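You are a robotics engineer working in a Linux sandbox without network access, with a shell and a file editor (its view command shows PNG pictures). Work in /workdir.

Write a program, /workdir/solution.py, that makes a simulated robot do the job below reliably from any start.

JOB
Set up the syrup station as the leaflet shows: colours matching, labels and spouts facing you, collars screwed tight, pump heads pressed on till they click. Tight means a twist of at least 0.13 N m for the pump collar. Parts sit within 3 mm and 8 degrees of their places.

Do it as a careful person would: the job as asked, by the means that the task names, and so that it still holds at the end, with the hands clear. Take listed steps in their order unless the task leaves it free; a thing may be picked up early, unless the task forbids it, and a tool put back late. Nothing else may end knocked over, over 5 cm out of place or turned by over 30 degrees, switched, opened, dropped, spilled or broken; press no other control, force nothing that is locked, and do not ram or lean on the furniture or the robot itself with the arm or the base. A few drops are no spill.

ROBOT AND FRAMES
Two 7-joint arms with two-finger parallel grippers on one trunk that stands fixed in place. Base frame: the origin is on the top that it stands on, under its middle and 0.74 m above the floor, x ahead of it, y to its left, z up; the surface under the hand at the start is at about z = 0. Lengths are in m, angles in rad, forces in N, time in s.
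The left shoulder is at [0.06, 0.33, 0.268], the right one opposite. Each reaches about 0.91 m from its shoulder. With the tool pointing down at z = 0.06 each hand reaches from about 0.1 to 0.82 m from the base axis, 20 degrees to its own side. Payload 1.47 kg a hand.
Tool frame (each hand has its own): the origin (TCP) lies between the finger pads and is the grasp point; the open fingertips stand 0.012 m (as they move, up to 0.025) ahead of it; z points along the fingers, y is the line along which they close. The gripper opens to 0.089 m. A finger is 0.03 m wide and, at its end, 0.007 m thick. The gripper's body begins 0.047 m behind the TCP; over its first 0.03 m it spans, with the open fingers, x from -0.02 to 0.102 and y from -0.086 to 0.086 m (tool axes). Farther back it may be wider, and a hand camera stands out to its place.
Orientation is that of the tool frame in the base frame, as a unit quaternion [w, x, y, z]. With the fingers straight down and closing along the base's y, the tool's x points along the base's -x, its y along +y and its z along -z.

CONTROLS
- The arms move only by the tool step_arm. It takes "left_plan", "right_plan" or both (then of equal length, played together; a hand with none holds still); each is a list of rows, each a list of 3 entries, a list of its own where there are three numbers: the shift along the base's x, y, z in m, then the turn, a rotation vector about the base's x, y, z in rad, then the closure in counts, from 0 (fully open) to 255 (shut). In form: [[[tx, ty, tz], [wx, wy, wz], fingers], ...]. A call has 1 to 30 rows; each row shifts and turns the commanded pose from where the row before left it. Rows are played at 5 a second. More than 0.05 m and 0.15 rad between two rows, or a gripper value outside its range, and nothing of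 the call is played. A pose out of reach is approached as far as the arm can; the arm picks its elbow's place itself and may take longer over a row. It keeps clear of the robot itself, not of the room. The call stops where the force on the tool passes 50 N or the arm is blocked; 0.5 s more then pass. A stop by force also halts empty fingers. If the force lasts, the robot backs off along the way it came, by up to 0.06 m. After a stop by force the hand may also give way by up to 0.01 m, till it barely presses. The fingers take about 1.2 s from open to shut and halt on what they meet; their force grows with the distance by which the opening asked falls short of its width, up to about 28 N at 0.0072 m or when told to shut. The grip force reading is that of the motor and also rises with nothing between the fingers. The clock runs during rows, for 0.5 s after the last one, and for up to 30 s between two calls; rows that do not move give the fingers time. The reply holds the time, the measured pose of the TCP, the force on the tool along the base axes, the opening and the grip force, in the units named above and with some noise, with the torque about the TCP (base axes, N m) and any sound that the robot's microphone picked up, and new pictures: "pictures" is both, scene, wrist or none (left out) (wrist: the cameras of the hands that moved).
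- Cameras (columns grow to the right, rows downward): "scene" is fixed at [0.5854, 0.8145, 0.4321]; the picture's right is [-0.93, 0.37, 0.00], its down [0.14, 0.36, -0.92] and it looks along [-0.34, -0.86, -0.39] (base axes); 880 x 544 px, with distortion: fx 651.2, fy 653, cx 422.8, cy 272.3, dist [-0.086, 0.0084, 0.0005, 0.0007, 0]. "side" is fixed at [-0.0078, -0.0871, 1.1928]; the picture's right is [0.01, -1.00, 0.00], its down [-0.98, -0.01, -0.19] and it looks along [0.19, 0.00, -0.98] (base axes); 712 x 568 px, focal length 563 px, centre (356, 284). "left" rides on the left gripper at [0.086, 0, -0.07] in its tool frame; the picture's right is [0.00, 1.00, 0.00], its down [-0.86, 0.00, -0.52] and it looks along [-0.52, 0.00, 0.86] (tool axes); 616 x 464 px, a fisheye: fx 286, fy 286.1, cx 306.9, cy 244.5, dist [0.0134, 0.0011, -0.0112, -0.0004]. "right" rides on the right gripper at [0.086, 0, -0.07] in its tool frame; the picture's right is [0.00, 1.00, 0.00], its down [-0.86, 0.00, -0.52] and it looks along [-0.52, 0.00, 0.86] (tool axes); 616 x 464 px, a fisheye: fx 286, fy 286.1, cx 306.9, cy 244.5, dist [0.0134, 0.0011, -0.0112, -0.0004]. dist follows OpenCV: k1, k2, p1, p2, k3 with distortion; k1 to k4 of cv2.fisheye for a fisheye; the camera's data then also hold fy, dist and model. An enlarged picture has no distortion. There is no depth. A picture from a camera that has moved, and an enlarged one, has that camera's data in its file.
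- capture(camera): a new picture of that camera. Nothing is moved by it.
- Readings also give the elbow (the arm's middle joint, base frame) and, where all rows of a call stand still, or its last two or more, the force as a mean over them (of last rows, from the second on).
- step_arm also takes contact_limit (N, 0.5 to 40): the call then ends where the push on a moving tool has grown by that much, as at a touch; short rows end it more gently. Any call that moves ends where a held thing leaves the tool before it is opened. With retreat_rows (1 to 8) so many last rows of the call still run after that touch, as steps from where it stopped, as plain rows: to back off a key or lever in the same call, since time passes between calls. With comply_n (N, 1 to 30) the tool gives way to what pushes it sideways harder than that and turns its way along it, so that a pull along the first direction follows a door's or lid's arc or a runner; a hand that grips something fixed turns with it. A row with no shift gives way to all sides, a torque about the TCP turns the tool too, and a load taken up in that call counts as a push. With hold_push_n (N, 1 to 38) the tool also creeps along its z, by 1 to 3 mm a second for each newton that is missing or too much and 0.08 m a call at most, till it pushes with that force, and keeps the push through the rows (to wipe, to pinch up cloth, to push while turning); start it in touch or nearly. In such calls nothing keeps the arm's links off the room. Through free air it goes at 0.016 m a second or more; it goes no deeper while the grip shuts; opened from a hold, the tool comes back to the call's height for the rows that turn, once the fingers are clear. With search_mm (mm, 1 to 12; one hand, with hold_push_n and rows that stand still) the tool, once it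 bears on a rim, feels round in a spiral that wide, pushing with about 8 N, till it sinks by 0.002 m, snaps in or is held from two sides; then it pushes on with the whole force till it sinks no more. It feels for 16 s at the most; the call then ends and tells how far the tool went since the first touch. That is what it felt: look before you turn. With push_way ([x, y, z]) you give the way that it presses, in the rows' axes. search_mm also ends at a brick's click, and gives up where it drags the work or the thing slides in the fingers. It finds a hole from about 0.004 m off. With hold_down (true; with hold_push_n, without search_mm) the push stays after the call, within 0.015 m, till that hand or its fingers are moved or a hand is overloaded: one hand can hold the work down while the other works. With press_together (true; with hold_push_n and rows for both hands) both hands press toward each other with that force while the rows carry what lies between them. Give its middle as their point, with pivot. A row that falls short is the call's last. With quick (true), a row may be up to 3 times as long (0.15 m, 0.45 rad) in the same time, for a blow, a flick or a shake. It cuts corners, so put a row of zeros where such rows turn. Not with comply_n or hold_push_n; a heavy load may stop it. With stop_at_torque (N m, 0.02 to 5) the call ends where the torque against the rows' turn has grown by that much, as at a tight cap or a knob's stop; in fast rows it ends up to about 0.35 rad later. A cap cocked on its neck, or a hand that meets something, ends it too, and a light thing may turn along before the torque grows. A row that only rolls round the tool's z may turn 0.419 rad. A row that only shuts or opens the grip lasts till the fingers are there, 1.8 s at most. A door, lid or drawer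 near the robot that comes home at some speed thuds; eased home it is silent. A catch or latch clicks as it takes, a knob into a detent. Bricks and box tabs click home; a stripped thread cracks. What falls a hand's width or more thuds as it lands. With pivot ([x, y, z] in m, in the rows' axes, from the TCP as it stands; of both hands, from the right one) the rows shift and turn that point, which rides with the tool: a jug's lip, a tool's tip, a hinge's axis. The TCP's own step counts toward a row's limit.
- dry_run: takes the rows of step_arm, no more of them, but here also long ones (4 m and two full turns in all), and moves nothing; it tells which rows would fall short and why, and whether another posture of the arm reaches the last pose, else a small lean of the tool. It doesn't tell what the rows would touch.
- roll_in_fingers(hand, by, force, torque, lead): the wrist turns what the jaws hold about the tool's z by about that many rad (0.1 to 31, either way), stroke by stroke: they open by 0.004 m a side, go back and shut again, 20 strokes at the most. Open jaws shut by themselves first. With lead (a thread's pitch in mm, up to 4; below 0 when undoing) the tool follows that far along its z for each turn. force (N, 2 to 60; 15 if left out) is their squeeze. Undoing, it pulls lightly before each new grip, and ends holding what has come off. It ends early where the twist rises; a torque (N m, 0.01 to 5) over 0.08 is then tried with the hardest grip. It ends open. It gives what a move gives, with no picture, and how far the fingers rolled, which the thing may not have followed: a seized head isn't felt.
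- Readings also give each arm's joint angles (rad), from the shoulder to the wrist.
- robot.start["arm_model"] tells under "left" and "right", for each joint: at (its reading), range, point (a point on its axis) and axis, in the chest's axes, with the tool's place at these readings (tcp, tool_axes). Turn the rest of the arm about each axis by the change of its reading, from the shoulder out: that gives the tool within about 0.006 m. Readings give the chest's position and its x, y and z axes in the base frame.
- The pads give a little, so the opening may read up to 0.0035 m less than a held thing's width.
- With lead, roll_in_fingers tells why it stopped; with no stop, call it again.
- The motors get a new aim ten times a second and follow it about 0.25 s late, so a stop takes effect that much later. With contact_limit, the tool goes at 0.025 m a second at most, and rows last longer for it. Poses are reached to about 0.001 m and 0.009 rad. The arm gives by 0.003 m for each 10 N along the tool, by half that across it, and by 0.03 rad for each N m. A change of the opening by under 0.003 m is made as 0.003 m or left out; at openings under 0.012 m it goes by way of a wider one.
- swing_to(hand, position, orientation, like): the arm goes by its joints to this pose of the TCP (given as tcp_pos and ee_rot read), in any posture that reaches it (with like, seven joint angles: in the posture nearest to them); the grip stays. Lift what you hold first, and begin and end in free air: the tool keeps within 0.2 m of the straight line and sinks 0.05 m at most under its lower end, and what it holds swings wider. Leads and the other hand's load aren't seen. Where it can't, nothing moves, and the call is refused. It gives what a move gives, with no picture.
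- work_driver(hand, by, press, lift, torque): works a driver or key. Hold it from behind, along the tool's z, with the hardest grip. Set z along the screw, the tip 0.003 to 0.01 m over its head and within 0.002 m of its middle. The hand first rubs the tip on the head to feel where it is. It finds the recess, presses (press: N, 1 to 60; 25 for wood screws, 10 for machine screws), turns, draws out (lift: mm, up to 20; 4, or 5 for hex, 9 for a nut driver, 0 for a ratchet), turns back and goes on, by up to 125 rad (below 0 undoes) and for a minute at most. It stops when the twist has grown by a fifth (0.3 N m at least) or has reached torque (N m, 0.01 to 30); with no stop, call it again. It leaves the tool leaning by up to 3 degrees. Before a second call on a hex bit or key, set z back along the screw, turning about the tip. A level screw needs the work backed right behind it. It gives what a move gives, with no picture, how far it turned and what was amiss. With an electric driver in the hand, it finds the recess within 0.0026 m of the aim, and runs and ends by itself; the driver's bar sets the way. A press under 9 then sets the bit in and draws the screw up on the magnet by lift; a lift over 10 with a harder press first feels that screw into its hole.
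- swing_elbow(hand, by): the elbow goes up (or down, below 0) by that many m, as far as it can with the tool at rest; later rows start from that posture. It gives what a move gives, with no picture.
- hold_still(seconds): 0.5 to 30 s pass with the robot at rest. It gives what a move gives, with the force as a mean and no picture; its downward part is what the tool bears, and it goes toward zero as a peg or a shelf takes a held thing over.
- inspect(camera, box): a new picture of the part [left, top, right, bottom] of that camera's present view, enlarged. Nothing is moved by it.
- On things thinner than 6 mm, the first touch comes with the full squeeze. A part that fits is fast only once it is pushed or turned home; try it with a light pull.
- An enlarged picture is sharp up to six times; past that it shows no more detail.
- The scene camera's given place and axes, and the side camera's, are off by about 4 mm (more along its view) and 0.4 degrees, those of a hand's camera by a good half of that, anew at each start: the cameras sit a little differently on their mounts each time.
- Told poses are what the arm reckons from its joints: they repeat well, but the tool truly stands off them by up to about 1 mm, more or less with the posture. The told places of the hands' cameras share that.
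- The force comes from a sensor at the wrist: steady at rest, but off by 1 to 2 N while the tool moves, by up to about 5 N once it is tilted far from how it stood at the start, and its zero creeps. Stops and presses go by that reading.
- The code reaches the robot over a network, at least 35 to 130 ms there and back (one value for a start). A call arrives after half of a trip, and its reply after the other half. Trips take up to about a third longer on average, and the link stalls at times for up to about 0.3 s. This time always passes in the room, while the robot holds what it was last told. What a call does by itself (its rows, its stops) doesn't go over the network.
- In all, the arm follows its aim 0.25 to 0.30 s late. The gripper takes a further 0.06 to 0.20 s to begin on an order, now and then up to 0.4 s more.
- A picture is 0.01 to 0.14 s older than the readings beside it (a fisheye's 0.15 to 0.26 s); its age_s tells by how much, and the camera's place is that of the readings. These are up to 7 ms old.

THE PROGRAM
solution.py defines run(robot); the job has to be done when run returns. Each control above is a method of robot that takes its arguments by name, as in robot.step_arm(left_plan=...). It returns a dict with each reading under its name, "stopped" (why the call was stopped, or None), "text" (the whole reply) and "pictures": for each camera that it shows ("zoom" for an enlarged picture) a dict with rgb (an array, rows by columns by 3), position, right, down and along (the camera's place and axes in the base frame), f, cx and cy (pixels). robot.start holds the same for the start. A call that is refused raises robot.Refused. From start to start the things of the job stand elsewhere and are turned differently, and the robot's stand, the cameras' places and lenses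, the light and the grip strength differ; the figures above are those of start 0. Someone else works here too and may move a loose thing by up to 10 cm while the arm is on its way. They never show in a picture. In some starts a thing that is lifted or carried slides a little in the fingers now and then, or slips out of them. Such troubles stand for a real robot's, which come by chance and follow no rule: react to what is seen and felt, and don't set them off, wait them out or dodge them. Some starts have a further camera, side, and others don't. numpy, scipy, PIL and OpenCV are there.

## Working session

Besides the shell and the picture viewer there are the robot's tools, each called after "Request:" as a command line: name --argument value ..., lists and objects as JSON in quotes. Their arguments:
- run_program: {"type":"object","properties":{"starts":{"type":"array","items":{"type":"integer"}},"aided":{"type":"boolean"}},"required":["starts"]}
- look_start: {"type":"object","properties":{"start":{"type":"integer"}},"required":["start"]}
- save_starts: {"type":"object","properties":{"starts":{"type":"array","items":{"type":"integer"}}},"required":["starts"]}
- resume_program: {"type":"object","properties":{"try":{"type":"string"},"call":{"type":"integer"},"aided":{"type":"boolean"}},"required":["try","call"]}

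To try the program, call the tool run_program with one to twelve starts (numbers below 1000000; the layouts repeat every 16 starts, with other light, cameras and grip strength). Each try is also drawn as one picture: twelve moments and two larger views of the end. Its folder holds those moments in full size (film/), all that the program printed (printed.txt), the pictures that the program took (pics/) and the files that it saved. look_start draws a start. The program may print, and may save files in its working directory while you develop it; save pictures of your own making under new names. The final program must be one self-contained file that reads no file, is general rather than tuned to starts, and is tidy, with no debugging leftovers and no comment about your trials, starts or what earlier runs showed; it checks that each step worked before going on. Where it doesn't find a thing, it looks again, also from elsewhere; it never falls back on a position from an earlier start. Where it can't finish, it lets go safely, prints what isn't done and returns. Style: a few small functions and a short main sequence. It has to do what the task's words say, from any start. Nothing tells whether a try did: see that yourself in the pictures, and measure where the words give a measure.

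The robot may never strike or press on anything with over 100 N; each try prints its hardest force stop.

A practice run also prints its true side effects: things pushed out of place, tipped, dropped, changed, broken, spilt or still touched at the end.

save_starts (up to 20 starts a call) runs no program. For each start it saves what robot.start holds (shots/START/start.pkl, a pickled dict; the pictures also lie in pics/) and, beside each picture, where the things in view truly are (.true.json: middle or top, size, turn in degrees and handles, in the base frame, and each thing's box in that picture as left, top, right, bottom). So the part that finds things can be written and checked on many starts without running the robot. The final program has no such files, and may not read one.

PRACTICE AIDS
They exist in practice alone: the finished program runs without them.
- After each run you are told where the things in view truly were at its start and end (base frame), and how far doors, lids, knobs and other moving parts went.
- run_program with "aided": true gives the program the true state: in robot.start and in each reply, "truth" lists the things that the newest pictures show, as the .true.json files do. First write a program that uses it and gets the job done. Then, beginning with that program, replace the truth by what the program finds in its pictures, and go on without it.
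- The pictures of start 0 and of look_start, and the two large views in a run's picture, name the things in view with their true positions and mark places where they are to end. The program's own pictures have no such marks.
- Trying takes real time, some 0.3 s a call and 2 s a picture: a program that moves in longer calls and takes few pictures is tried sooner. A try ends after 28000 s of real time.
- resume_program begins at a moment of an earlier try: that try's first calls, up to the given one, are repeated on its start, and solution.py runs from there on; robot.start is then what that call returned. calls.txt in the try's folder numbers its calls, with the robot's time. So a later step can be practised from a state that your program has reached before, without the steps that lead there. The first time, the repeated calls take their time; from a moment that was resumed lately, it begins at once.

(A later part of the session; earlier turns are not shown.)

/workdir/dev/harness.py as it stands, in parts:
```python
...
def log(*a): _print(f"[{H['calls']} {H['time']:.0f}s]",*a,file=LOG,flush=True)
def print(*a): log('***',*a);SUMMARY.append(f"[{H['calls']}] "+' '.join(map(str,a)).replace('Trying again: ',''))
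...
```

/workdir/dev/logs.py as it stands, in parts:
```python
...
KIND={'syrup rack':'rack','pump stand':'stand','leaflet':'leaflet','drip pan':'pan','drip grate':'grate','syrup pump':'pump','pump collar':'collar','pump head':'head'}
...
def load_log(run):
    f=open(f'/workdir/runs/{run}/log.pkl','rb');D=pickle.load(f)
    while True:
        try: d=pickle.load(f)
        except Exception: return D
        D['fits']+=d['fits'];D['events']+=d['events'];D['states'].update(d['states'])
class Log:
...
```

```bash
. /workdir/dev/env; cd /workdir; cat dev/lg; cat dev/harness.py; sed -n 1,200p dev/logs.py; ls runs/036_start75 | head -20
```

```text
#!/bin/sh
# usage: lg RUN FROM TO [width]
grep -v read_label /workdir/runs/$1/log.txt | awk -F'[[ ]' -v a=$2 -v b=$3 '$2>=a && $2<=b' | sed -e 's/ cpu [0-9.]*$//' -e 's/heard: None//' -e 's/array//g' -e 's/step_arm stopped: stopped//' -e 's/  */ /g' | cut -c1-${4:-170}


# ======================================================== DEV HARNESS
import pickle, time, hashlib, traceback, base64, sys
np.set_printoptions(precision=1, suppress=True, linewidth=200)
KIND={'syrup rack':'rack','pump stand':'stand','leaflet':'leaflet','drip pan':'pan','drip grate':'grate','syrup pump':'pump','pump collar':'collar','pump head':'head'}
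H=dict(calls=0,time=0,truth=[],fits=[],states={},scene=None,events=[])
def true_pose(t):
    k=KIND.get(t['name'],'bottle');T=pose(*t['centre'][:2],t['foot_top_z'][0],np.radians(t['yaw']+90))
    if k=='head': T=T@pose(0.0225)
    if k=='pump': T=T@pose(z=0.088)
    return k,T
_print=print;LOG=open('log.txt','w');SUMMARY=[]
def log(*a): _print(f"[{H['calls']} {H['time']:.0f}s]",*a,file=LOG,flush=True)
def print(*a): log('***',*a);SUMMARY.append(f"[{H['calls']}] "+' '.join(map(str,a)).replace('Trying again: ',''))
def off_truth(thing,T):
    c=[(norm(U[:3,3]-T[:3,3]),U,t) for t in H['truth'] for k,U in [true_pose(t)] if k==thing.kind]
    if not c: return 'no truth'
    d,U,t=min(c,key=lambda x:x[0]);n=SYMMETRY.get(thing.kind,1);a=(heading(T)-heading(U)+np.pi/n)%(2*np.pi/n)-np.pi/n
    return f"err {(T-U)[:3,3]*1e3} "+(f"{np.degrees(a):.1f}deg " if n<12 else '')+(f"tilt {t['tilt']}" if t['tilt'] else '')+(' !!' if d>.003 and thing.kind!='leaflet' else '')
class Proxy:
    def __init__(s,r,start): s._r=r;s.start=start;s.Refused=r.Refused
    def __getattr__(s,name):
        f=getattr(s._r,name)
        def call(**k):
            H['calls']+=1
            try: r=f(**k)
            except s._r.Refused as e: H['calls']-=1;log('REFUSED',name,str(e)[:200],np.array(k.get('like',0))*10,np.array(k.get('position',0))*1e3);raise
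            H['time']=r.get('time',H['time'])
            if 'hold_push_n' in k or name=='roll_in_fingers': log('PUSH',k.get('hold_push_n'),k.get('search_mm'),[np.array(r[a+'_tcp_pos'])*1e3 for a in('left','right') if a+'_plan' in k],[x for x in r['text'].split('\n') if not x.startswith(('left_','right_','chest','time'))],[np.array(r[a+'_contact_force']) for a in('left','right') if a+'_plan' in k])
            if name=='swing_to' and (dev:=np.abs(np.array(r[k['hand']+'_joint angles'])-k['like']).max())>.15: log('SWING off by %.2f'%dev)
            if name=='capture' and 'truth' in r: H['truth']=r['truth']
            if r.get('stopped') or 'heard' in r or 'out of reach' in r['text'] or name=='dry_run' and 'every row' not in r['text']:
                log(name,'stopped:',str(r.get('stopped')).replace('the force on the tool changed by as much as was asked','touch').split(';')[0],'heard:',r.get('heard'),[np.array(r[a+'_contact_force']) for a in('left','right') if a+'_plan' in k and a+'_contact_force' in r],r['text'][:300] if name=='dry_run' or 'out of reach' in r['text'] else '')
            return r
        return call
def flat_solids(ss): return [(s.low,s.high,s.radius,s.at,s.profile) for s in ss]
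def flat_view(v): return dict(pic={k:x for k,x in v.picture.items() if k!='rgb'},key=hashlib.md5(np.ascontiguousarray(v.picture['rgb']).tobytes()).hexdigest(),camera=v.camera,mount=v.mount,blinds=flat_solids(v.blinds))
_fit=fit
def fit(views,thing,start,freedom,others=(),pivot=None,slop=np.zeros(6)):
    r=_fit(views,thing,start,freedom,others,pivot,slop);who=[sys._getframe(i).f_code.co_name for i in range(1,7)]
    H['fits'].append(dict(call=H['calls'],who=who,kind=thing.kind,colour=thing.colour,placed=thing.placed,views=[flat_view(v) for v in views],start=start,freedom=freedom,others=flat_solids(others),pivot=pivot,slop=slop,result=r,truth=H['truth']))
    H['last']=r
    return r
_photograph=photograph
def photograph(scene,arm):
    v=_photograph(scene,arm);H['events'].append(dict(call=H['calls'],view=flat_view(v),truth=H['truth'],who=sys._getframe(1).f_code.co_name,state=state_of(scene)));return v
_match=match
def match(*a,**k):
    H['match']=_match(*a,**k);return H['match']
_trace_spout=trace_spout
def trace_spout(*a,**k):
    H['match']=_trace_spout(*a,**k);return H['match']
_locate=locate
def locate(scene,arm,view,thing,T,*a,**k):
    ok=_locate(scene,arm,view,thing,T,*a,**k);U,share=H['match'][:2]
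    log(' ',sys._getframe(1).f_code.co_name,'locate',arm.side[0],thing,'ok' if ok else 'NO',f'{share:.2f} at',U[:3,3]*1e3,'moved',(U-T)[:3,3]*1e3,off_truth(thing,U));return ok
_measure_load=measure_load
def measure_load(scene,arm,view,*a,**k):
    G=arm.grasp
    try: return _measure_load(scene,arm,view,*a,**k)
    finally:
        U=arm.load.pose;log('  load',arm.load,' '.join('%.2f'%f['result'][1] for f in H['fits'] if f['call']==H['calls'] and 'measure_load' in f['who'][:3]),'shift',(arm.grasp-G)[:3,3]*1e3,'turn',np.degrees(Rotation.from_matrix(arm.grasp[:3,:3]@G[:3,:3].T).as_rotvec()),'width %.1f'%(arm.width*1e3),off_truth(arm.load,U))
def traced(name,before=None,after=None):
    f=globals()[name]
    def g(*a,**k):
        if before: log(name,before(*a,**k))
        t=time.process_time();r=f(*a,**k)
        if after: log(name,'->',after(r,*a,**k),'cpu %.1f'%(time.process_time()-t))
        return r
    globals()[name]=g
def way_text(w):
    if w.cost==np.inf: return 'NONE'
    T=w.at@w.grip;return f"{w.arm.side[0]} c{w.cost:.1f} pitch{np.degrees(np.arccos(min(1,-T[2,2]))):.0f} sw{w.joints[2]:.1f} sh{norm(w.hover[:2,3]-T[:2,3])*100:.0f} at {T[:3,3]*1e3}"
def state_of(S):
    ix=lambda t:None if t is None else S.things.index(t)
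    return dict(things=[{k:(dict(v) if k=='faces' else v.copy() if isinstance(v,np.ndarray) else v) for k,v in vars(t).items() if k not in('base',)} for t in S.things],active=S.arms.index(S.active),
                arms=[dict(load=ix(a.load),**{k:getattr(a,k) for k in('closure','grasp','first_grasp','aim','mount','mount_error','tool','joints','width','patience')},rest=[r is a.rest for r in RESTS[a.load.kind]].index(True) if a.load else 0) for a in S.arms])
_advance=advance
def advance(scene,part):
    H['scene']=scene;H['states'][H['calls']]=state_of(scene);log('==== advance',part,scene.things.index(part),'cpu %.0f'%time.process_time(),'rss',H.get('rss'))
    dump()
    if STOP and STOP(scene,part) or H['time']>LIMIT: raise KeyboardInterrupt
    return _advance(scene,part)
traced('go_over',lambda S,t,w,*a,**k:f'{t} {way_text(w)}')
traced('choose_view',None,lambda r,S,*a,**k:f'{S.active.side} {S.active.tool[:3,3]*1e3} yaw {np.degrees(heading(S.active.tool)):.0f}')
traced('calibrate',None,lambda r,S,a:f"{a.side} share {H['last'][1]:.2f} mount {a.mount_error[:3,3]*1e3} {Rotation.from_matrix(a.mount_error[:3,:3]).as_rotvec()*1e3} rack {off_truth(S.rack,S.rack.pose)}")
traced('read_label',None,lambda r,S,a,v,b:f"{b} faces {[round(float(x),2) for x in b.faces.values()]} "+(str([round(np.degrees(heading(inverse(true_pose(t)[1])@b.pose))) for t in H['truth'] if 'bottle' in t['name'] and norm(np.array(t['centre'][:2])-b.pose[:2,3])<.02]) if not b.faces else ''))
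traced('grip',None,lambda r,a,t,x:f'width {a.width*1e3:.1f}')
traced('proud',None,lambda r,a,t:f'{t} {r*1e3:.1f} force {a.force}')
traced('slide_in',None,lambda r,a,T:f"tool-target {(a.tool-T)[:3,3]*1e3} force {a.force}")
traced('seat',None,lambda r,a,T:f"tool-target {(a.tool-T)[:3,3]*1e3} force {a.force}")
STOP=None;RESUME=None;LIMIT=3600
def dump():
    import resource
    with open('log.pkl','ab') as f: pickle.dump(dict(fits=H['fits'],events=H['events'],states=H['states'],start=H['keep']),f)
    H.update(fits=[],events=[],states={},rss=resource.getrusage(0).ru_maxrss//1024)
_run=run
def run(robot):
    start=robot.start
    if RESUME:
        saved=pickle.loads(base64.b64decode(RESUME));start=dict(saved['start'],**{k:v for k,v in robot.start.items() if k!='pictures'});H['calls']=saved['call']
    P=Proxy(robot,start);H['truth']=start.get('truth',[])
    keep={k:v for k,v in start.items() if k!='pictures'};keep['pictures']={c:dict(p,rgb=np.zeros_like(p['rgb'])[:,:,:0]) for c,p in start['pictures'].items() if c in('left','right')}
    H['keep']=keep
    try:
        if not RESUME: return _run(P)
        S=Scene(P);st=saved['state'];S.active=S.arms[st['active']]
        for t,d in zip(S.things,st['things']): vars(t).update({k:v for k,v in d.items() if k not in('tone','seat')})
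        for a,d in zip(S.arms,st['arms']): vars(a).update(d);a.load=None if d['load'] is None else S.things[d['load']];a.rest=a.load and RESTS[a.load.kind][d['rest']]
        S.parked={S.other(a):a.body(berths(S,a)[0],BERTH) for a in S.arms}
        try:
            for parts in S.steps: do_step(S,parts)
        except Stuck as e: print('Stopped:',e)
        finish(S);print('left',[str(p) for ps in S.steps for p in ps if not p.done])
    except KeyboardInterrupt: log('stop asked')
    except Exception: print(traceback.format_exc()[-1200:])
    finally:
        dump();log('end cpu %.0f'%time.process_time());_print(' | '.join(dict((x.split('] ',1)[1],x) for x in SUMMARY).values())[-600:])
"""offline access to what the harness logged"""
import sys,os,hashlib;sys.path.insert(0,'/workdir/dev')
from fake import *
from viz import mosaic,bright,plane,cv2
g=module();globals().update({k:v for k,v in g.items() if not k.startswith('__')})
np.set_printoptions(precision=1,suppress=True,linewidth=200)
KIND={'syrup rack':'rack','pump stand':'stand','leaflet':'leaflet','drip pan':'pan','drip grate':'grate','syrup pump':'pump','pump collar':'collar','pump head':'head'}
def true_pose(t):
    k=KIND.get(t['name'],'bottle');T=pose(*t['centre'][:2],t['foot_top_z'][0],np.radians(t['yaw']+90))
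    if k=='head': T=T@pose(0.0225)
    if k=='pump': T=T@pose(z=0.088)
    return k,T
def nearest(truth,kind,T):
    c=[(norm(U[:3,3]-T[:3,3]),U,t) for t in truth for k,U in [true_pose(t)] if k==kind]
    return min(c,key=lambda x:x[0]) if c else (9,None,None)
def solids_of(ss): return [Solid(*s) for s in ss]
def load_log(run):
    f=open(f'/workdir/runs/{run}/log.pkl','rb');D=pickle.load(f)
    while True:
        try: d=pickle.load(f)
        except Exception: return D
        D['fits']+=d['fits'];D['events']+=d['events'];D['states'].update(d['states'])
class Log:
    def __init__(s,run):
        s.run=run;s.dir=f'/workdir/runs/{run}';s.__dict__.update(load_log(run))
        try: s.index=pickle.load(open(s.dir+'/index.pkl','rb'))
        except Exception:
            s.index={hashlib.md5(np.ascontiguousarray(cv2.imread(f)[:,:,::-1]).tobytes()).hexdigest():f for f in glob.glob(s.dir+'/pics/*.png')}
            pickle.dump(s.index,open(s.dir+'/index.pkl','wb'))
    def view(s,d):
        return View(dict(d['pic'],rgb=cv2.imread(s.index[d['key']])[:,:,::-1].copy()),d['camera'],solids_of(d['blinds']),d['mount'])
    def case(s,f):
        th=Thing(f['kind'],colour=f['colour']);th.placed=f['placed'];th.pose=f['result'][0]
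        return [s.view(v) for v in f['views']],th,solids_of(f['others'])
    def scene(s,state):
        F=Fake(g,int(s.run.split('start')[1]));F.start=dict(s.start,pictures={c:dict(p,rgb=np.zeros((464,616,3),np.uint8)) for c,p in s.start['pictures'].items()})
        F.arms={k:Arm(F,k) for k in('left','right')};S=Scene(F);S.active=S.arms[state['active']]
        for t,d in zip(S.things,state['things']): vars(t).update({k:((dict(v) if isinstance(v,dict) else dict.fromkeys(v,0)) if k=='faces' else v) for k,v in d.items() if k not in('tone','seat')})
        for a,d in zip(S.arms,state['arms']): vars(a).update(d);a.load=None if d['load'] is None else S.things[d['load']];a.rest=a.load and RESTS[a.load.kind][d.get('rest',0)];F.q[a.side]=a.joints.copy();F.w[a.side]=a.width
        S.parked={S.other(a):a.body(berths(S,a)[0],BERTH) for a in S.arms}
        return S
def logs(*pats): return [Log(f.split('/')[-2]) for p in pats for f in sorted(glob.glob(f'/workdir/runs/{p}*/log.pkl'))]
def show(im): cv2.imwrite('/workdir/dev/t.png',im)
def overlay(v,th,T,others=(),gamma=.8,r=14,text=''):
    im=bright(v.picture,gamma).copy();P,u,N,o=outline(v,th.kind,T,others)[:4]
    if len(u):
        near=max(1.,.0007*v.picture['f']/norm(T[:3,3]-v.eye));off,cl=nearest_edges(edge_strength(v,th.tone,u,N,o,np.ceil(1.4*near+1)))
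        for a,b,c in zip(u,off,cl):
            ok=c>.5 and abs(b)<near;cv2.circle(im,tuple(int(x) for x in (a-.5)*16),r,(255,255,0) if ok else (255,0,255),-1,cv2.LINE_AA,4)
    return im
def crop(im,v,th,T,size=310,text='',k=.6):
    u=np.clip(v.project(apply(T,skin_of(th.kind))),0,v.size);c=(u.min(0)+u.max(0))/2;h=(u.max(0)-u.min(0)).max()*k
    im=cv2.warpAffine(im,np.array([[size/2/h,0,-(c[0]-h)*size/2/h],[0,size/2/h,-(c[1]-h)*size/2/h]]),(size,size),flags=cv2.INTER_AREA)
    cv2.putText(im,text,(2,12),0,.42,(0,255,255),1);return im
import json
LAY=pickle.load(open('/workdir/dev/layouts.pkl','rb'))
def raw_view(run,name,err=np.zeros(6)):
    """a View from pics/ alone"""
    f=f'/workdir/runs/{run}/pics/{name}';p=json.load(open(f+'.json'));p['rgb']=cv2.imread(f+'.png')[:,:,::-1].copy()
    cam=camera_pose(p);M=np.eye(4);M[:3]=np.array([[0,1,0],[-.86,0,-.52],[-.52,0,.86],[.086,0,-.07]]).T;tool=cam@inverse(M)
    return View(p,cam@nudge(np.array(err)/1e3),MAST+COLUMNS+[s.moved(tool) for s in [x.grown(1.5) for x in hand_solids(OPEN)[:7]]+[PALM]])
def wide_names(run): return sorted((f.split('/')[-1][:-4] for f in glob.glob(f'/workdir/runs/{run}/pics/*.png') if 'left' in f or 'right' in f),key=lambda n:int(n.split('_')[0]))
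calls.txt
film
film.png
log.pkl
log.txt
pics
printed.txt
solution.py
```

```bash
. /workdir/dev/env; cd /workdir; grep -n "slide_in\|proud -> \(pan\|grate\)" runs/036_*/log.txt | sed -e 's/ cpu.*//' -e 's/runs\/036_//' -e 's/\/log.txt:[0-9]*:/ /' | cut -c1-140 | head -60
```

```text
start66 [114 146s] slide_in -> tool-target [ 0.  -7.5  3.8] force [-1.1 -0.2 -0.4]
start66 [137 188s] proud -> pan -1.2 force [-0.1  0.2  2.1]
start66 [167 237s] slide_in -> tool-target [  0.4 -10.1   1.3] force [-0.6  0.3  0.4]
start66 [183 264s] proud -> grate 5.3 force [0.  0.4 0.8]
start66 [186 284s] proud -> grate 5.4 force [0.  0.2 1.1]
start66 [189 304s] proud -> grate 5.2 force [-0.1  0.1  0.2]
start66 [260 428s] proud -> grate 5.4 force [0.  0.5 0.8]
start66 [263 448s] proud -> grate 5.3 force [0.  0.4 1.2]
start66 [266 468s] proud -> grate 5.4 force [-0.1  0.6  1.1]
start66 [306 534s] proud -> grate 6.1 force [-0.6 -0.1  0.4]
start66 [309 554s] proud -> grate 5.9 force [-0.3  0.2  0.3]
start66 [312 574s] proud -> grate 6.0 force [-0.4  0.3  0.3]
start66 [400 724s] proud -> grate 5.0 force [0.2 0.3 0.7]
start66 [403 745s] proud -> grate 4.7 force [-0.1  0.1  0.6]
start66 [406 766s] proud -> grate 5.2 force [0.  0.6 0.8]
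start66 [472 879s] proud -> grate 5.3 force [-0.2  0.8  0.9]
start66 [475 899s] proud -> grate 5.3 force [-0.7  0.6  0.4]
start66 [478 919s] proud -> grate 5.6 force [-0.6  0.4  1.1]
start66 [1017 1846s] proud -> grate 3.6 force [0.7 0.8 1.2]
start66 [1020 1866s] proud -> grate 3.9 force [0.9 1.  0.6]
start66 [1023 1887s] proud -> grate 3.9 force [0.6 0.8 1.1]
start66 [1331 2439s] proud -> grate 4.3 force [0.8 0.8 1. ]
start66 [1334 2459s] proud -> grate 4.5 force [1.  0.9 0.8]
start66 [1337 2479s] proud -> grate 4.4 force [0.9 1.1 1.8]
start67 [118 187s] slide_in -> tool-target [ 0.5 -0.1  2.3] force [ 0.  -0.7 -0.1]
start67 [139 228s] proud -> pan -0.6 force [-0.1  0.   0. ]
start67 [169 282s] slide_in -> tool-target [-0.5  5.1  3.5] force [ 0.1 -0.3 -1.3]
start67 [191 323s] proud -> grate -0.6 force [-0.3 -0.1  0.4]
start69 [101 145s] slide_in -> tool-target [1.8 2.9 0.9] force [ 0.  -0.3 -0.9]
start69 [120 180s] proud -> pan -0.8 force [0.2 0.1 0.6]
start69 [153 242s] slide_in -> tool-target [1.9 2.9 2.1] force [ 0.  -0.5 -0.5]
start69 [172 275s] proud -> grate -0.8 force [-0.1 -0.1  0.3]
start71 [124 202s] slide_in -> tool-target [-0.4 -2.3  0.9] force [ 0.5  1.  -0.2]
start71 [146 247s] proud -> pan -0.7 force [ 0.5 -0.5  0.2]
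start71 [184 323s] slide_in -> tool-target [ 0.1 -4.8  1.5] force [ 0.5  0.3 -1.1]
start71 [206 368s] proud -> grate -0.9 force [ 0.4 -0.4  0.3]
start72 [122 191s] slide_in -> tool-target [0.1 6.7 3.7] force [-0.1 -1.   0.2]
start72 [146 238s] proud -> pan -0.4 force [0.1 0.6 0.3]
start72 [186 309s] slide_in -> tool-target [1.  5.4 4.3] force [ 0.1  0.  -0.7]
start72 [208 353s] proud -> grate -0.6 force [0.8 0.  0.7]
start74 [110 163s] slide_in -> tool-target [0.4 2.7 1.6] force [ 0.1  0.1 -0.5]
start74 [132 207s] proud -> pan -1.4 force [-0.1  0.   0.5]
start74 [211 353s] slide_in -> tool-target [ 0.3 10.3  3.8] force [-0.1 -0.7 -0.9]
start74 [233 397s] proud -> grate -1.5 force [-0.2  0.2  0.8]
start75 [113 179s] slide_in -> tool-target [-1.3 -3.9  2.3] force [ 0.3  0.1 -1.4]
start75 [129 206s] proud -> pan -0.8 force [-0.1 -0.2  0. ]
start75 [159 263s] slide_in -> tool-target [-0.8 -3.   1.9] force [0.1 1.7 1.4]
start75 [175 290s] proud -> grate 8.5 force [ 0.5 -0.5  0.4]
start75 [178 310s] proud -> grate 0.5 force [0.2 0.  0.5]
start79 [177 273s] slide_in -> tool-target [ 0.6 -4.8  2. ] force [-0.3  0.3 -1. ]
start79 [193 301s] proud -> pan -0.1 force [-0.3  0.4  1.2]
start79 [233 368s] slide_in -> tool-target [-0.1  3.7  3.2] force [ 0.   0.4 -0.5]
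start79 [255 410s] proud -> grate -0.1 force [-0.2  0.3  0.8]
```

```bash
. /workdir/dev/env; cd /workdir; dev/lg 036_start75 60 300 150 | grep -v "look_for\|scan loc\|choose_view" | head -90
```

```text
[75 103s] go_over pan l c5.6 pitch0 sw0.5 sh5 at [69.7 77.3 30.4]
[80 119s] SWING off by 0.15
[92 140s] reach locate l pan ok 0.71 at [92.7 32. 0. ] moved [-1.2 -0.2 0. ] err [-1.3 0. 0. ] -0.7deg 
[96 146s] grip -> width 2.9
[98 151s] ==== advance pan 7 cpu 31 rss 206
[98 151s] go_over pan l c1.6 pitch0 sw-0.5 sh5 at [ 143.1 -204.8 45.9]
[102 155s] load pan 0.74 0.70 0.88 0.87 0.77 0.02 0.63 0.74 shift [-0.2 -0.4 4.6] turn [ 0. 1.4 -0.2] width 2.9 err [-1.5 -0.3 -3.5] 0.0deg !!
[106 165s] load pan 0.95 0.85 shift [-0.3 0.1 -4.8] turn [-0. -1.4 0.1] width 2.9 err [-0.8 -0.4 3.4] -0.1deg tilt 1 !!
[106 165s] line_up locate l rack ok 0.91 at [ 211. -250. 0.] moved [-0.5 -0.2 0. ] err [-1. -0. 0.] 0.0deg 
[109 167s] load pan 0.92 0.92 0.92 shift [ 0.2 0.1 -0.1] turn [-0. 0. 0.] width 2.9 err [-0.9 0.2 1.1] -0.1deg 
[109 167s] line_up locate l rack ok 0.88 at [ 211.2 -250.1 0. ] moved [ 0.2 -0.1 0. ] err [-0.8 -0.1 0. ] 0.0deg 
[113 179s] in row 30 (left hand): touch [([ 0.3, 0.1, -1.4])] 
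[113 179s] slide_in -> tool-target [-1.3 -3.9 2.3] force [ 0.3 0.1 -1.4]
[116 183s] ==== advance pan 7 cpu 32 rss 206
[116 183s] go_over pan l c1.6 pitch0 sw0.0 sh0 at [ 167.2 -250.1 52. ]
[125 198s] reach locate l rack ok 0.77 at [ 210.6 -249.5 0. ] moved [-0.6 0.6 0. ] err [-1.4 0.5 0. ] 0.1deg 
[129 206s] in row 17 (left hand): touch [([-0.1, -0.2, 0. ])] 
[129 206s] proud -> pan -0.8 force [-0.1 -0.2 0. ]
[131 210s] ==== advance grate 6 cpu 33 rss 206
[131 210s] go_over grate l c1.8 pitch0 sw0.0 sh0 at [255.9 48.7 31.8]
[140 226s] reach locate l grate ok 0.77 at [257.3 65.6 0. ] moved [-0.4 -0.9 0. ] err [-0.7 -0.4 0. ] 0.3deg 
[144 232s] grip -> width 44.2
[146 235s] ==== advance grate 6 cpu 34 rss 206
[146 235s] go_over grate l c1.3 pitch0 sw-0.5 sh5 at [ 166.6 -231.6 56.3]
[147 238s] SWING off by 0.15
[151 242s] load grate 0.89 0.88 0.90 0.89 shift [-0. -0.6 -0.2] turn [0. 0.2 0.1] width 44.2 err [-1.9 -0.7 -0.5] -0.1deg 
[155 251s] load grate 0.78 0.79 0.78 0.75 0.79 0.34 0.12 0.78 shift [-0.1 0. -0.1] turn [ 0. -0.1 0. ] width 44.2 err [-1.3 -0.7 -0.4] 0.0deg 
[155 251s] line_up locate l rack ok 0.94 at [ 210.5 -250.6 0. ] moved [-0.1 -1.1 0. ] err [-1.5 -0.6 0. ] 0.0deg 
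[159 263s] in row 30 (left hand): touch [([0.1, 1.7, 1.4])] 
[159 263s] slide_in -> tool-target [-0.8 -3. 1.9] force [0.1 1.7 1.4]
[162 267s] ==== advance grate 6 cpu 35 rss 206
[162 267s] go_over grate l c2.3 pitch0 sw0.0 sh0 at [ 166.5 -250.6 72. ]
[171 283s] reach locate l rack ok 0.86 at [ 210.6 -249.4 0. ] moved [0.1 1.2 0. ] err [-1.4 0.6 0. ] 0.0deg 
[175 290s] in row 8 (left hand): touch [([ 0.5, -0.5, 0.4])] 
[175 290s] proud -> grate 8.5 force [ 0.5 -0.5 0.4]
[176 307s] PUSH 6 3 [([ 167.3, -247.8, 59.4])] ["left joints allow a turn about the tool's z of: [1.222, -2.618]", 'the left tool went since the first
[178 310s] in row 7 (left hand): touch [([0.2, 0. , 0.5])] 
[178 310s] proud -> grate 0.5 force [0.2 0. 0.5]
[180 313s] ==== advance red bottle 3 cpu 37 rss 206
[180 313s] go_over red bottle l c0.3 pitch0 sw0.0 sh5 at [ 15.6 -184. 87.1]
[183 319s] SWING off by 0.27
[190 328s] reach locate l red bottle ok 0.82 at [ 16.9 -182.3 0. ] moved [1.3 1.7 0. ] err [-0.1 1.7 0. ] -1.3deg 
[194 334s] grip -> width 56.3
[196 337s] ==== advance red bottle 3 cpu 38 rss 206
[196 337s] go_over red bottle l c0.0 pitch0 sw0.0 sh0 at [ 245.9 -161.4 97.1]
[202 341s] load red bottle 0.67 0.68 0.68 0.67 shift [ 0.4 -0.3 0.6] turn [-0. 0.2 -0. ] width 56.3 err [-1.2 1.2 1.3] -1.0deg 
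[206 347s] load red bottle 0.61 0.61 0.61 0.61 shift [-0.3 -0.2 0. ] turn [ 0. -0.2 0. ] width 56.3 err [-0.3 1.7 0.4] -1.1deg 
[207 347s] line_up locate l rack ok 0.66 at [ 211. -250.1 0. ] moved [ 0.4 -0.7 0. ] err [-1. -0.1 0. ] 0.1deg 
[210 356s] in row 20 (left hand): touch [([ 0.7, -0.4, -3. ])] 
[210 356s] seat -> tool-target [0.9 0.3 1.3] force [ 0.7 -0.4 -3. ]
[216 361s] check locate l red bottle ok 0.80 at [ 246.6 -162.1 10. ] moved [ 0.5 -0.1 0. ] err [-0.4 0.9 0. ] -0.0deg 
[216 361s] ==== advance red bottle 3 cpu 39 rss 206
[223 367s] ==== advance green bottle 4 cpu 41 rss 206
[223 367s] go_over green bottle l c0.0 pitch0 sw0.0 sh0 at [349.3 -29.9 87.1]
[232 379s] reach locate l green bottle ok 0.70 at [348.6 -28.5 0. ] moved [-0.7 1.3 0. ] err [-1.4 1.5 0. ] -1.4deg 
[239 388s] grip -> width 56.0
[241 392s] ==== advance green bottle 4 cpu 41 rss 206
[241 392s] go_over green bottle l c0.0 pitch0 sw0.0 sh0 at [ 246.3 -250.1 97.1]
[246 395s] load green bottle 0.65 0.64 0.64 0.65 shift [-0.3 -0. 0.5] turn [-0.1 -0. 0.1] width 56.0 err [-1.3 1.8 0.7] 0.1deg 
[250 402s] load green bottle 0.58 0.58 0.59 0.58 shift [-0.1 -0. -0.3] turn [ 0.1 -0.1 0. ] width 56.0 err [-0.8 1.7 0.2] 0.1deg 
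[250 402s] line_up locate l rack ok 0.71 at [ 210.7 -250. 0. ] moved [-0.3 0.1 0. ] err [-1.3 0. 0. ] 0.1deg 
[253 407s] in row 6 (left hand): touch [([ 0.3, 1.3, -4.3])] 
[254 409s] PUSH 7 None [([ 245.7, -250. , 126.4])] ["left joints allow a turn about the tool's z of: [3.142, -3.84]"] [([-1.2, 7.8, 2.7])]
[255 413s] PUSH 7 4 [([ 245.5, -242.1, 101.8])] ["left joints allow a turn about the tool's z of: [3.316, -3.84]", 'the left tool went since the first
[255 413s] in row 1 (left hand): it sank and bears again, or is held from two sides [([ 0.4, -0.2, -2.9])] 
[255 413s] *** Trying again: the green bottle did not go into its place
[257 416s] ==== advance green bottle 4 cpu 42 rss 206
[260 417s] load green bottle 0.62 0.63 0.63 0.63 shift [0.2 0.1 0.5] turn [-0. -0.1 -0. ] width 56.0 err [-1.2 1.6 0.5] 0.3deg 
[260 417s] go_over green bottle l c1.5 pitch0 sw0.0 sh0 at [ 245.8 -249.9 97.8]
[265 420s] load green bottle 0.58 0.62 0.63 0.63 shift [-0.5 -0.2 0.1] turn [-0.1 -0.1 0.1] width 56.0 err [-0.3 2.3 0.6] 0.2deg 
[269 426s] load green bottle 0.53 0.52 0.58 0.58 shift [ 0.1 0.2 -0.1] turn [-0. -0.2 0. ] width 56.0 err [-1.2 2.2 0.3] 0.2deg 
[269 426s] line_up locate l rack ok 0.72 at [ 210.6 -250.1 0. ] moved [-0. -0.1 0. ] err [-1.4 -0.1 0. ] 0.1deg 
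[272 433s] in row 16 (left hand): touch [([ 0. , 1. , -5.5])] 
[273 435s] PUSH 7 None [([ 246. , -249.3, 97.9])] ["left joints allow a turn about the tool's z of: [3.142, -3.84]"] [([-0.4, 5.1, -0.4])]
[273 435s] seat -> tool-target [0.7 1. 0.2] force [-0.4 5.1 -0.4]
[279 442s] check locate l green bottle ok 0.77 at [ 245.5 -250.4 10. ] moved [-0.4 -0.4 0. ] err [-1.5 0.6 0. ] 0.2deg 
[279 442s] ==== advance yellow bottle 5 cpu 43 rss 206
[287 448s] go_over yellow bottle l c1.6 pitch0 sw0.0 sh0 at [390.2 182.7 87.1]
[296 465s] reach locate l yellow bottle ok 0.86 at [386.8 180.5 0. ] moved [-3.4 -2.3 0. ] err [-2.2 -1.5 0. ] 0.3deg 
[300 470s] grip -> width 56.0
```

```bash
. /workdir/dev/env; cd /workdir; cat > /tmp/a.py <<'E'
import sys;sys.path.insert(0,'/workdir/dev')
from logs import *
L=Log(sys.argv[1])
last={}
for e in L.events:
    for t in e['truth']:
        k=KIND.get(t['name'],'bottle')
        if k in sys.argv[2].split(','):
            s=(tuple(np.round(np.array(t['centre'])*1e3)),t['yaw'],t['tilt'],t['foot_top_z'])
            key=t['name']
            if last.get(key)!=s and e['call']<int(sys.argv[3]): print(e['call'],key,[int(x) for x in s[0]],s[1:])
            last[key]=s
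E
python /tmp/a.py 036_start75 rack,pan,grate 3000 | head -50; python /tmp/a.py 036_start66 rack,pan,grate 300 | head -50
```

```text
4 drip pan [94, 32, 8] (-90.0, 0, [0.0, 0.016])
4 drip grate [258, 66, 10] (-96.0, 0, [0.0, 0.02])
11 syrup rack [212, -250, 21] (-90.0, 0, [0.0, 0.042])
102 drip pan [218, -250, 213] (-90.0, 0, [0.204, 0.222])
106 drip pan [167, -251, 54] (-90.0, 1, [0.043, 0.065])
109 drip pan [168, -250, 50] (-90.0, 0, [0.041, 0.058])
121 drip pan [169, -251, 18] (-90.0, 0, [0.01, 0.026])
151 drip grate [218, -249, 216] (90.0, 0, [0.206, 0.227])
155 drip grate [168, -249, 61] (90.0, 0, [0.051, 0.072])
167 drip grate [165, -252, 30] (90.0, 17, [0.014, 0.046])
186 drip pan [170, -251, 18] (-90.0, 0, [0.01, 0.026])
186 drip grate [162, -251, 25] (90.0, 3, [0.014, 0.036])
788 drip grate [162, -250, 25] (90.0, 3, [0.014, 0.036])
4 drip pan [226, 255, 8] (-177.0, 0, [0.0, 0.016])
4 drip grate [186, 43, 10] (-101.0, 0, [0.0, 0.02])
10 syrup rack [312, -250, 21] (-90.0, 0, [0.0, 0.042])
91 drip pan [268, -249, 204] (-90.0, 9, [0.177, 0.231])
99 drip pan [268, -249, 216] (-90.0, 2, [0.204, 0.228])
104 drip pan [267, -249, 55] (-90.0, 2, [0.043, 0.066])
108 drip pan [268, -250, 51] (-90.0, 0, [0.042, 0.06])
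129 drip pan [269, -255, 18] (-90.0, 0, [0.01, 0.026])
129 syrup rack [312, -254, 21] (-89.0, 0, [0.0, 0.042])
159 drip grate [268, -254, 217] (-90.0, 0, [0.206, 0.227])
163 drip grate [268, -254, 60] (-90.0, 0, [0.049, 0.07])
175 drip grate [268, -265, 30] (-90.0, 3, [0.014, 0.047])
175 syrup rack [313, -254, 21] (-89.0, 0, [0.0, 0.042])
196 drip pan [271, -255, 18] (-89.0, 0, [0.01, 0.026])
196 drip grate [272, -268, 30] (-89.0, 3, [0.014, 0.047])
280 drip grate [272, -269, 30] (-89.0, 3, [0.014, 0.047])
```

View /workdir/runs/036_start75/film.png

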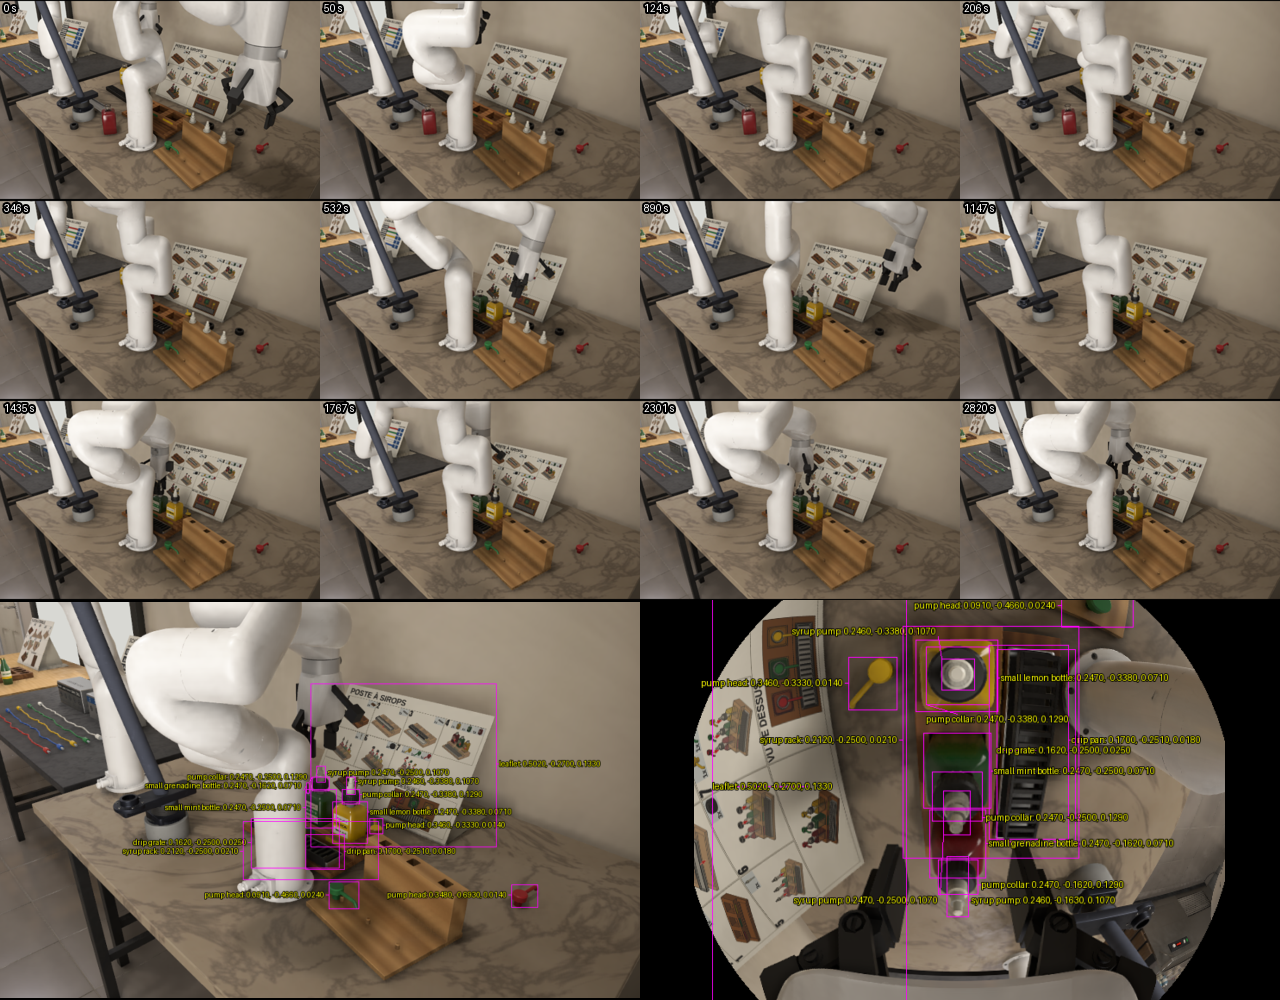

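```bash
. /workdir/dev/env; cd /workdir; dev/lg 036_start75 560 900 260 | grep -v "look_for\|scan loc\|choose_view\|SWING\|load " | sed -e 's/"left joints allow[^"]*"//' -e 's/"right joints allow[^"]*"//' | cut -c1-230 | head -70
```

```text
[572 966s] reach locate l collar ok 0.81 at [ 246.4 -336.3 127. ] moved [0.3 1.5 0. ] err [-0.6 1.7 0. ] 
[576 1032s] PUSH None None [] ['fingers rolled: 12.427', 'strokes: 7', 'stopped: the twist at the wrist rose to the torque asked for'] []
[576 1032s] roll_in_fingers stopped: the twist at the wrist rose to the torque asked for [] 
[579 1035s] ==== advance collar 15 cpu 106 rss 206
[579 1035s] go_over collar l c2.5 pitch23 sw0.5 sh5 at [-81.7 -59. 31.2]
[580 1050s] *** Trying again: there is no way to the collar
[580 1050s] ==== advance collar 15 cpu 121 rss 206
[580 1050s] go_over collar r c2.5 pitch32 sw0.0 sh5 at [-85.8 -60. 31.6]
[599 1100s] reach locate r collar ok 0.85 at [-79.8 -51.1 0. ] moved [1.8 1.8 0. ] err [0.2 2.9 0. ] 
[603 1105s] grip -> width 35.2
[605 1108s] ==== advance collar 15 cpu 137 rss 206
[608 1110s] go_over collar r c0.0 pitch31 sw0.0 sh0 at [ 253.5 -246.7 158.6]
[620 1120s] line_up locate r pump ok 0.73 at [ 247. -251.9 132. ] moved [ 0.3 -0.5 0. ] err [-0. -0.9 0. ] 
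[623 1128s] in row 26 (right hand): touch [([-1.2, 0.3, 1.1])] 
[623 1128s] seat -> tool-target [-0.3 0.3 1.2] force [-1.2 0.3 1.1]
[629 1134s] check locate r collar ok 0.93 at [ 245.2 -251.6 127. ] moved [-1.8 0.3 0. ] err [-0.8 -0.6 0. ] 
[629 1134s] ==== advance collar 15 cpu 139 rss 206
[629 1134s] go_over collar l c0.0 pitch0 sw0.0 sh0 at [ 245.2 -251.6 154.2]
[644 1158s] reach locate l collar ok 0.89 at [ 245.1 -249.3 127. ] moved [-0.1 2.3 0. ] err [-0.9 1.7 0. ] 
[648 1225s] PUSH None None [] ['fingers rolled: 12.549', 'strokes: 7', 'stopped: the twist at the wrist rose to the torque asked for'] []
[648 1225s] roll_in_fingers stopped: the twist at the wrist rose to the torque asked for [] 
[649 1226s] *** Trying again: a collar is not tight yet
[651 1228s] ==== advance collar 15 cpu 142 rss 206
[651 1228s] go_over collar l c0.5 pitch0 sw0.0 sh0 at [ 245.1 -249.3 150.7]
[661 1240s] reach locate l collar ok 0.91 at [ 245.1 -250.3 123.5] moved [-0. -0.9 0. ] err [-1.9 -0.3 2.5] !!
[665 1257s] PUSH None None [] ['fingers rolled: 0.105', 'strokes: 2', 'stopped: the twist at the wrist rose to the torque asked for'] []
[665 1257s] roll_in_fingers stopped: the twist at the wrist rose to the torque asked for [] 
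[666 1258s] *** Trying again: a collar is not tight yet
[668 1261s] ==== advance collar 15 cpu 144 rss 206
[668 1261s] go_over collar l c0.9 pitch0 sw0.0 sh0 at [ 245.1 -250.3 150.5]
[678 1274s] reach locate l collar ok 0.83 at [ 245.7 -249.8 123.3] moved [0.7 0.5 0. ] err [-1.3 0.2 2.3] 
[682 1292s] PUSH None None [] ['fingers rolled: 0.122', 'strokes: 2', 'stopped: the twist at the wrist rose to the torque asked for'] []
[682 1292s] roll_in_fingers stopped: the twist at the wrist rose to the torque asked for [] 
[683 1293s] *** Trying again: a collar is not tight yet
[685 1295s] ==== advance collar 15 cpu 146 rss 206
[685 1295s] go_over collar r c1.4 pitch0 sw0.0 sh0 at [ 245.7 -249.8 150.7]
[701 1320s] reach locate r collar ok 0.91 at [ 245.7 -250. 123.5] moved [-0. -0.3 0. ] err [-1.3 -0. 2.5] 
[705 1338s] PUSH None None [] ['fingers rolled: 0.035', 'strokes: 2', 'stopped: the twist at the wrist rose to the torque asked for'] []
[705 1338s] roll_in_fingers stopped: the twist at the wrist rose to the torque asked for [] 
[706 1339s] *** Trying again: a collar is not tight yet
[708 1341s] ==== advance collar 15 cpu 148 rss 206
[708 1341s] go_over collar l c1.9 pitch0 sw0.0 sh0 at [ 245.7 -250. 150.7]
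[724 1373s] reach locate l collar ok 0.98 at [ 245.2 -250.3 123.5] moved [-0.5 -0.2 0. ] err [-1.8 -0.3 2.5] !!
[728 1390s] PUSH None None [] ['fingers rolled: 0.017', 'strokes: 2', 'stopped: the twist at the wrist rose to the torque asked for'] []
[728 1390s] roll_in_fingers stopped: the twist at the wrist rose to the torque asked for [] 
[729 1391s] *** Trying again: a collar is not tight yet
[731 1393s] ==== advance collar 15 cpu 152 rss 206
[731 1393s] go_over collar r c2.0 pitch0 sw0.0 sh0 at [ 245.2 -250.3 151.4]
[746 1418s] reach locate r collar ok 0.92 at [ 246.4 -248.5 124.2] moved [1.2 1.7 0. ] err [-0.6 1.5 3.2] !!
[750 1435s] PUSH None None [] ['fingers rolled: 0.017', 'strokes: 2', 'stopped: the twist at the wrist rose to the torque asked for'] []
[750 1435s] roll_in_fingers stopped: the twist at the wrist rose to the torque asked for [] 
[751 1436s] *** Trying again: a collar is not tight yet
[753 1438s] ==== advance collar 15 cpu 156 rss 206
[753 1438s] go_over collar l c2.5 pitch0 sw0.0 sh0 at [ 246.4 -248.5 151.3]
[769 1465s] reach locate l collar ok 0.83 at [ 245.6 -249.4 124.1] moved [-0.8 -0.9 0. ] err [-1.4 0.6 3.1] !!
[773 1482s] PUSH None None [] ['fingers rolled: 0.017', 'strokes: 2', 'stopped: the twist at the wrist rose to the torque asked for'] []
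[773 1482s] roll_in_fingers stopped: the twist at the wrist rose to the torque asked for [] 
[774 1482s] *** Trying again: a collar is not tight yet
[776 1485s] ==== advance collar 15 cpu 158 rss 206
[776 1485s] go_over collar r c2.7 pitch0 sw0.0 sh0 at [ 245.6 -249.4 152. ]
[792 1511s] reach locate r collar ok 0.74 at [ 247.6 -251.1 124.8] moved [ 2. -1.7 0. ] err [ 0.6 -1.1 3.8] !!
[796 1528s] PUSH None None [] ['fingers rolled: 0.017', 'strokes: 2', 'stopped: the twist at the wrist rose to the torque asked for'] []
[796 1528s] roll_in_fingers stopped: the twist at the wrist rose to the torque asked for [] 
[797 1529s] *** Trying again: a collar is not tight yet
[799 1532s] ==== advance collar 15 cpu 160 rss 206
[799 1532s] go_over collar l c3.2 pitch0 sw0.0 sh0 at [ 247.6 -251.1 152.2]
[815 1556s] reach locate l collar ok 0.81 at [ 246.6 -250.5 125. ] moved [-1. 0.6 0. ] err [-0.4 -0.5 4. ] !!
[819 1573s] PUSH None None [] ['fingers rolled: 0.017', 'strokes: 2', 'stopped: the twist at the wrist rose to the torque asked for'] []
[819 1573s] roll_in_fingers stopped: the twist at the wrist rose to the torque asked for [] 
[820 1574s] *** Trying again: a collar is not tight yet
```

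```bash
. /workdir/dev/env; cd /workdir; for r in runs/0{24,28,29,32,34,36}_*; do echo -n "$(basename $r): "; grep "proud -> \(pan\|grate\)" $r/log.txt | head -7 | awk '{printf "%s%s ", substr($5,1,1), $6}'; echo; done
```

```text
024_start0: p2.0 p2.0 p2.1 
024_start1: p-0.9 g-1.2 
024_start2: p-1.2 g-1.1 
024_start3: p4.9 p-1.0 g-0.2 
024_start5: p-0.5 g6.1 g6.0 g5.8 
024_start6: p-0.9 g8.5 g-1.2 
024_start7: p-0.8 g-0.9 
024_start8: p-0.4 g6.0 g6.0 g5.6 
028_start0: p-1.2 g-1.2 
028_start10: p-0.9 g-0.8 
028_start11: 
028_start13: p-0.5 g-4.6 
028_start15: 
028_start5: p-0.7 g-0.7 
028_start8: p-0.4 g-0.6 
028_start9: p-0.4 g-0.4 
029_start0: p-1.3 g-1.2 
029_start11: p-0.6 g-0.6 
029_start12: p-0.7 g-0.8 
029_start13: p-0.5 g-0.5 
029_start14: p-0.9 g-0.6 
029_start15: p5.1 p-1.0 g10.8 g6.6 g6.9 
029_start4: p-0.3 g-0.3 
029_start7: p-0.8 g-0.8 
032_start33: p-0.2 g-0.4 
032_start34: p-0.5 g9.0 g-0.3 
032_start35: p-0.5 g-0.9 
032_start38: 
032_start41: p-0.6 g-0.8 
032_start42: 
032_start45: p0.0 g6.7 g0.1 
032_start47: 
034_start49: p-0.2 g-0.3 
034_start50: p-0.5 g-0.5 
034_start51: p-1.0 g6.3 g-0.5 
034_start53: p-0.7 g-0.7 
034_start54: p3.6 p-0.4 g-0.4 
034_start58: p-0.1 g-0.1 
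034_start61: p-0.7 g-0.8 
034_start63: p-0.7 g5.5 g5.5 g5.7 g6.3 g5.5 g5.7 
036_start66: p-1.2 g5.3 g5.4 g5.2 g5.4 g5.3 g5.4 
036_start67: p-0.6 g-0.6 
036_start69: p-0.8 g-0.8 
036_start71: p-0.7 g-0.9 
036_start72: p-0.4 g-0.6 
036_start74: p-1.4 g-1.5 
036_start75: p-0.8 g8.5 g0.5 
036_start79: p-0.1 g-0.1 
```

```bash
. /workdir/dev/env; cd /workdir; grep -h "fingers rolled" runs/0{24,28,29,32,34,36}_*/log.txt | sed -e "s/.*fingers rolled: //" -e "s/', 'strokes: / /" -e "s/', 'stopped: the twist at the wrist rose to the torque asked for.*/ T/" | awk '{printf "%.1f/%s%s ", $1,$2,$3}'; echo; grep -c "not tight yet" runs/0{24,28,29,32,34,36}_*/log.txt | grep -v ":0"; grep -n "roll_in" runs/036_start75/calls.txt | head -5; sed -n '644,650p' runs/036_start75/calls.txt | cut -c1-250
```

```text
12.5/7T 12.5/7T 12.7/7T 12.0/6T 12.0/6T 12.6/6T 12.6/7T 12.7/7T 12.6/7T 13.6/6T 12.2/6T 12.0/6T 12.6/7T 12.1/6T 12.5/7T 12.3/6T 12.2/6T 12.5/7T 12.5/7T 12.7/7T 12.5/7T 12.4/6T 12.7/6T 11.8/6T 12.7/6T 12.2/6T 12.1/6T 12.8/7T 12.5/7T 12.0/6T 11.9/6T 12.7/6T 12.6/7T 12.2/6T 11.9/6T 12.6/6T 12.0/6T 12.2/6T 12.7/7T 12.2/6T 12.2/6T 11.9/6T 13.8/7T 12.8/7T 12.0/6T 12.4/7T 12.6/7T 13.0/7T 12.5/7T 12.5/7T 12.5/7T 12.3/6T 12.2/6T 12.5/7T 12.7/7T 12.6/7T 12.2/6T 12.6/6T 12.8/7T 12.3/6T 12.0/6T 12.6/6T 12.5/7T 12.5/7T 12.7/7T 12.6/7T 11.9/6T 12.2/6T 12.7/7T 12.5/7T 12.6/7T 12.5/7T 12.5/7T 12.7/7T 12.0/6T 12.0/6T 12.2/6T 12.5/7T 12.3/6T 12.2/6T 12.3/6T 12.7/7T 12.5/7T 12.6/7T 12.6/7T 11.9/6T 12.5/7T 12.4/7T 12.8/7T 12.6/7T 12.5/7T 11.9/6T 12.6/6T 12.2/6T 12.0/6T 12.6/7T 12.7/7T 12.4/7T 12.5/7T 0.1/2T 0.1/2T 0.0/2T 0.0/2T 0.0/2T 0.0/2T 0.0/2T 0.0/2T 0.0/2T 0.0/2T 0.0/2T 0.0/2T 0.0/2T 0.0/2T 0.0/2T 0.2/2T 0.0/2T 0.0/2T 0.2/2T 0.0/2T 0.2/2T 0.0/2T 0.0/2T 0.0/2T 0.0/2T 0.0/2T 0.2/2T 0.0/2T 0.2/2T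 0.0/2T 0.0/2T 0.0/2T 0.0/2T 0.2/2T 0.0/2T 0.2/2T 0.0/2T 0.0/2T 12.2/6T 12.4/7T 12.8/7T 
runs/036_start75/log.txt:39
509:509 844.9 s roll_in_fingers
576:576 1031.6 s roll_in_fingers
648:648 1224.7 s roll_in_fingers
665:665 1257.1 s roll_in_fingers
682:682 1291.7 s roll_in_fingers
644 1158.6 s inspect
645 1159.6 s step_arm
646 1161.0 s step_arm
647 1162.6 s step_arm
648 1224.7 s roll_in_fingers
649 1225.5 s step_arm
650 1226.9 s step_arm
```

```bash
. /workdir/dev/env; cd /workdir; cat > /tmp/a.py <<'E'
import sys;sys.path.insert(0,'/workdir/dev')
from logs import *
for r in sorted(glob.glob('/workdir/runs/0[23][24689]_*/log.pkl')):
    run=r.split('/')[-2]
    if run[:3] not in('029','032','034','036'): continue
    D=load_log(run);k=max(D['states']) if D['states'] else None
    if k is None: continue
    print(run,[round(t['pose'][2,3]*1e3,1) for t in D['states'][k]['things'] if t['kind']=='collar' and t['done']],end='; ')
E
python /tmp/a.py | sed 's/np.float64//g'; grep -n "def screw" -A14 bak/src_034/8_*.py | tail -6
```

```text
029_start0 [(120.0), (120.6), (120.9)]; 029_start11 [(119.4), (120.5), (122.3)]; 029_start12 [(120.8), (120.9), (121.9)]; 029_start13 [(122.4), (120.6), (121.3)]; 029_start14 [(120.6), (121.0), (121.8)]; 029_start15 []; 029_start4 [(120.3), (120.9), (120.9)]; 029_start7 [(120.5), (121.4), (119.8)]; 032_start33 [(120.9), (120.3), (122.9)]; 032_start34 [(121.2), (120.4)]; 032_start35 [(121.1), (121.1), (121.4)]; 032_start38 []; 032_start41 [(121.8), (121.4), (122.1)]; 032_start42 []; 032_start45 [(121.5), (121.9), (121.5)]; 032_start47 []; 034_start49 [(120.8), (121.4), (121.7)]; 034_start50 [(121.5), (122.1), (121.5)]; 034_start51 [(120.9), (120.7), (121.4)]; 034_start53 [(122.2), (120.7), (121.2)]; 034_start54 [(122.0), (121.0), (120.5)]; 034_start58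 [(121.3), (121.5), (120.3)]; 034_start61 [(122.1)]; 034_start63 []; 036_start66 []; 036_start67 [(122.0), (122.0), (122.0)]; 036_start69 [(122.0), (122.0), (122.0)]; 036_start71 [(122.0), (122.0), (122.4)]; 036_start72 [(122.2), (122.0), (122.0)]; 036_start74 [(122.0), (122.0), (122.0)]; 036_start75 [(122.0), (122.2)]; 036_start79 [(122.0), (122.0), (122.0)]; 274-    if "rose to the torque" not in str(reply["stopped"]) or collar.pose[2, 3] > collar.goal()[2, 3] + 0.002:
275-        raise Failed("a collar is not tight yet")
276-
277-
278-def align(scene, head):
279-    """Turns a head, where it sits, so that its spout comes round to the front."""
```

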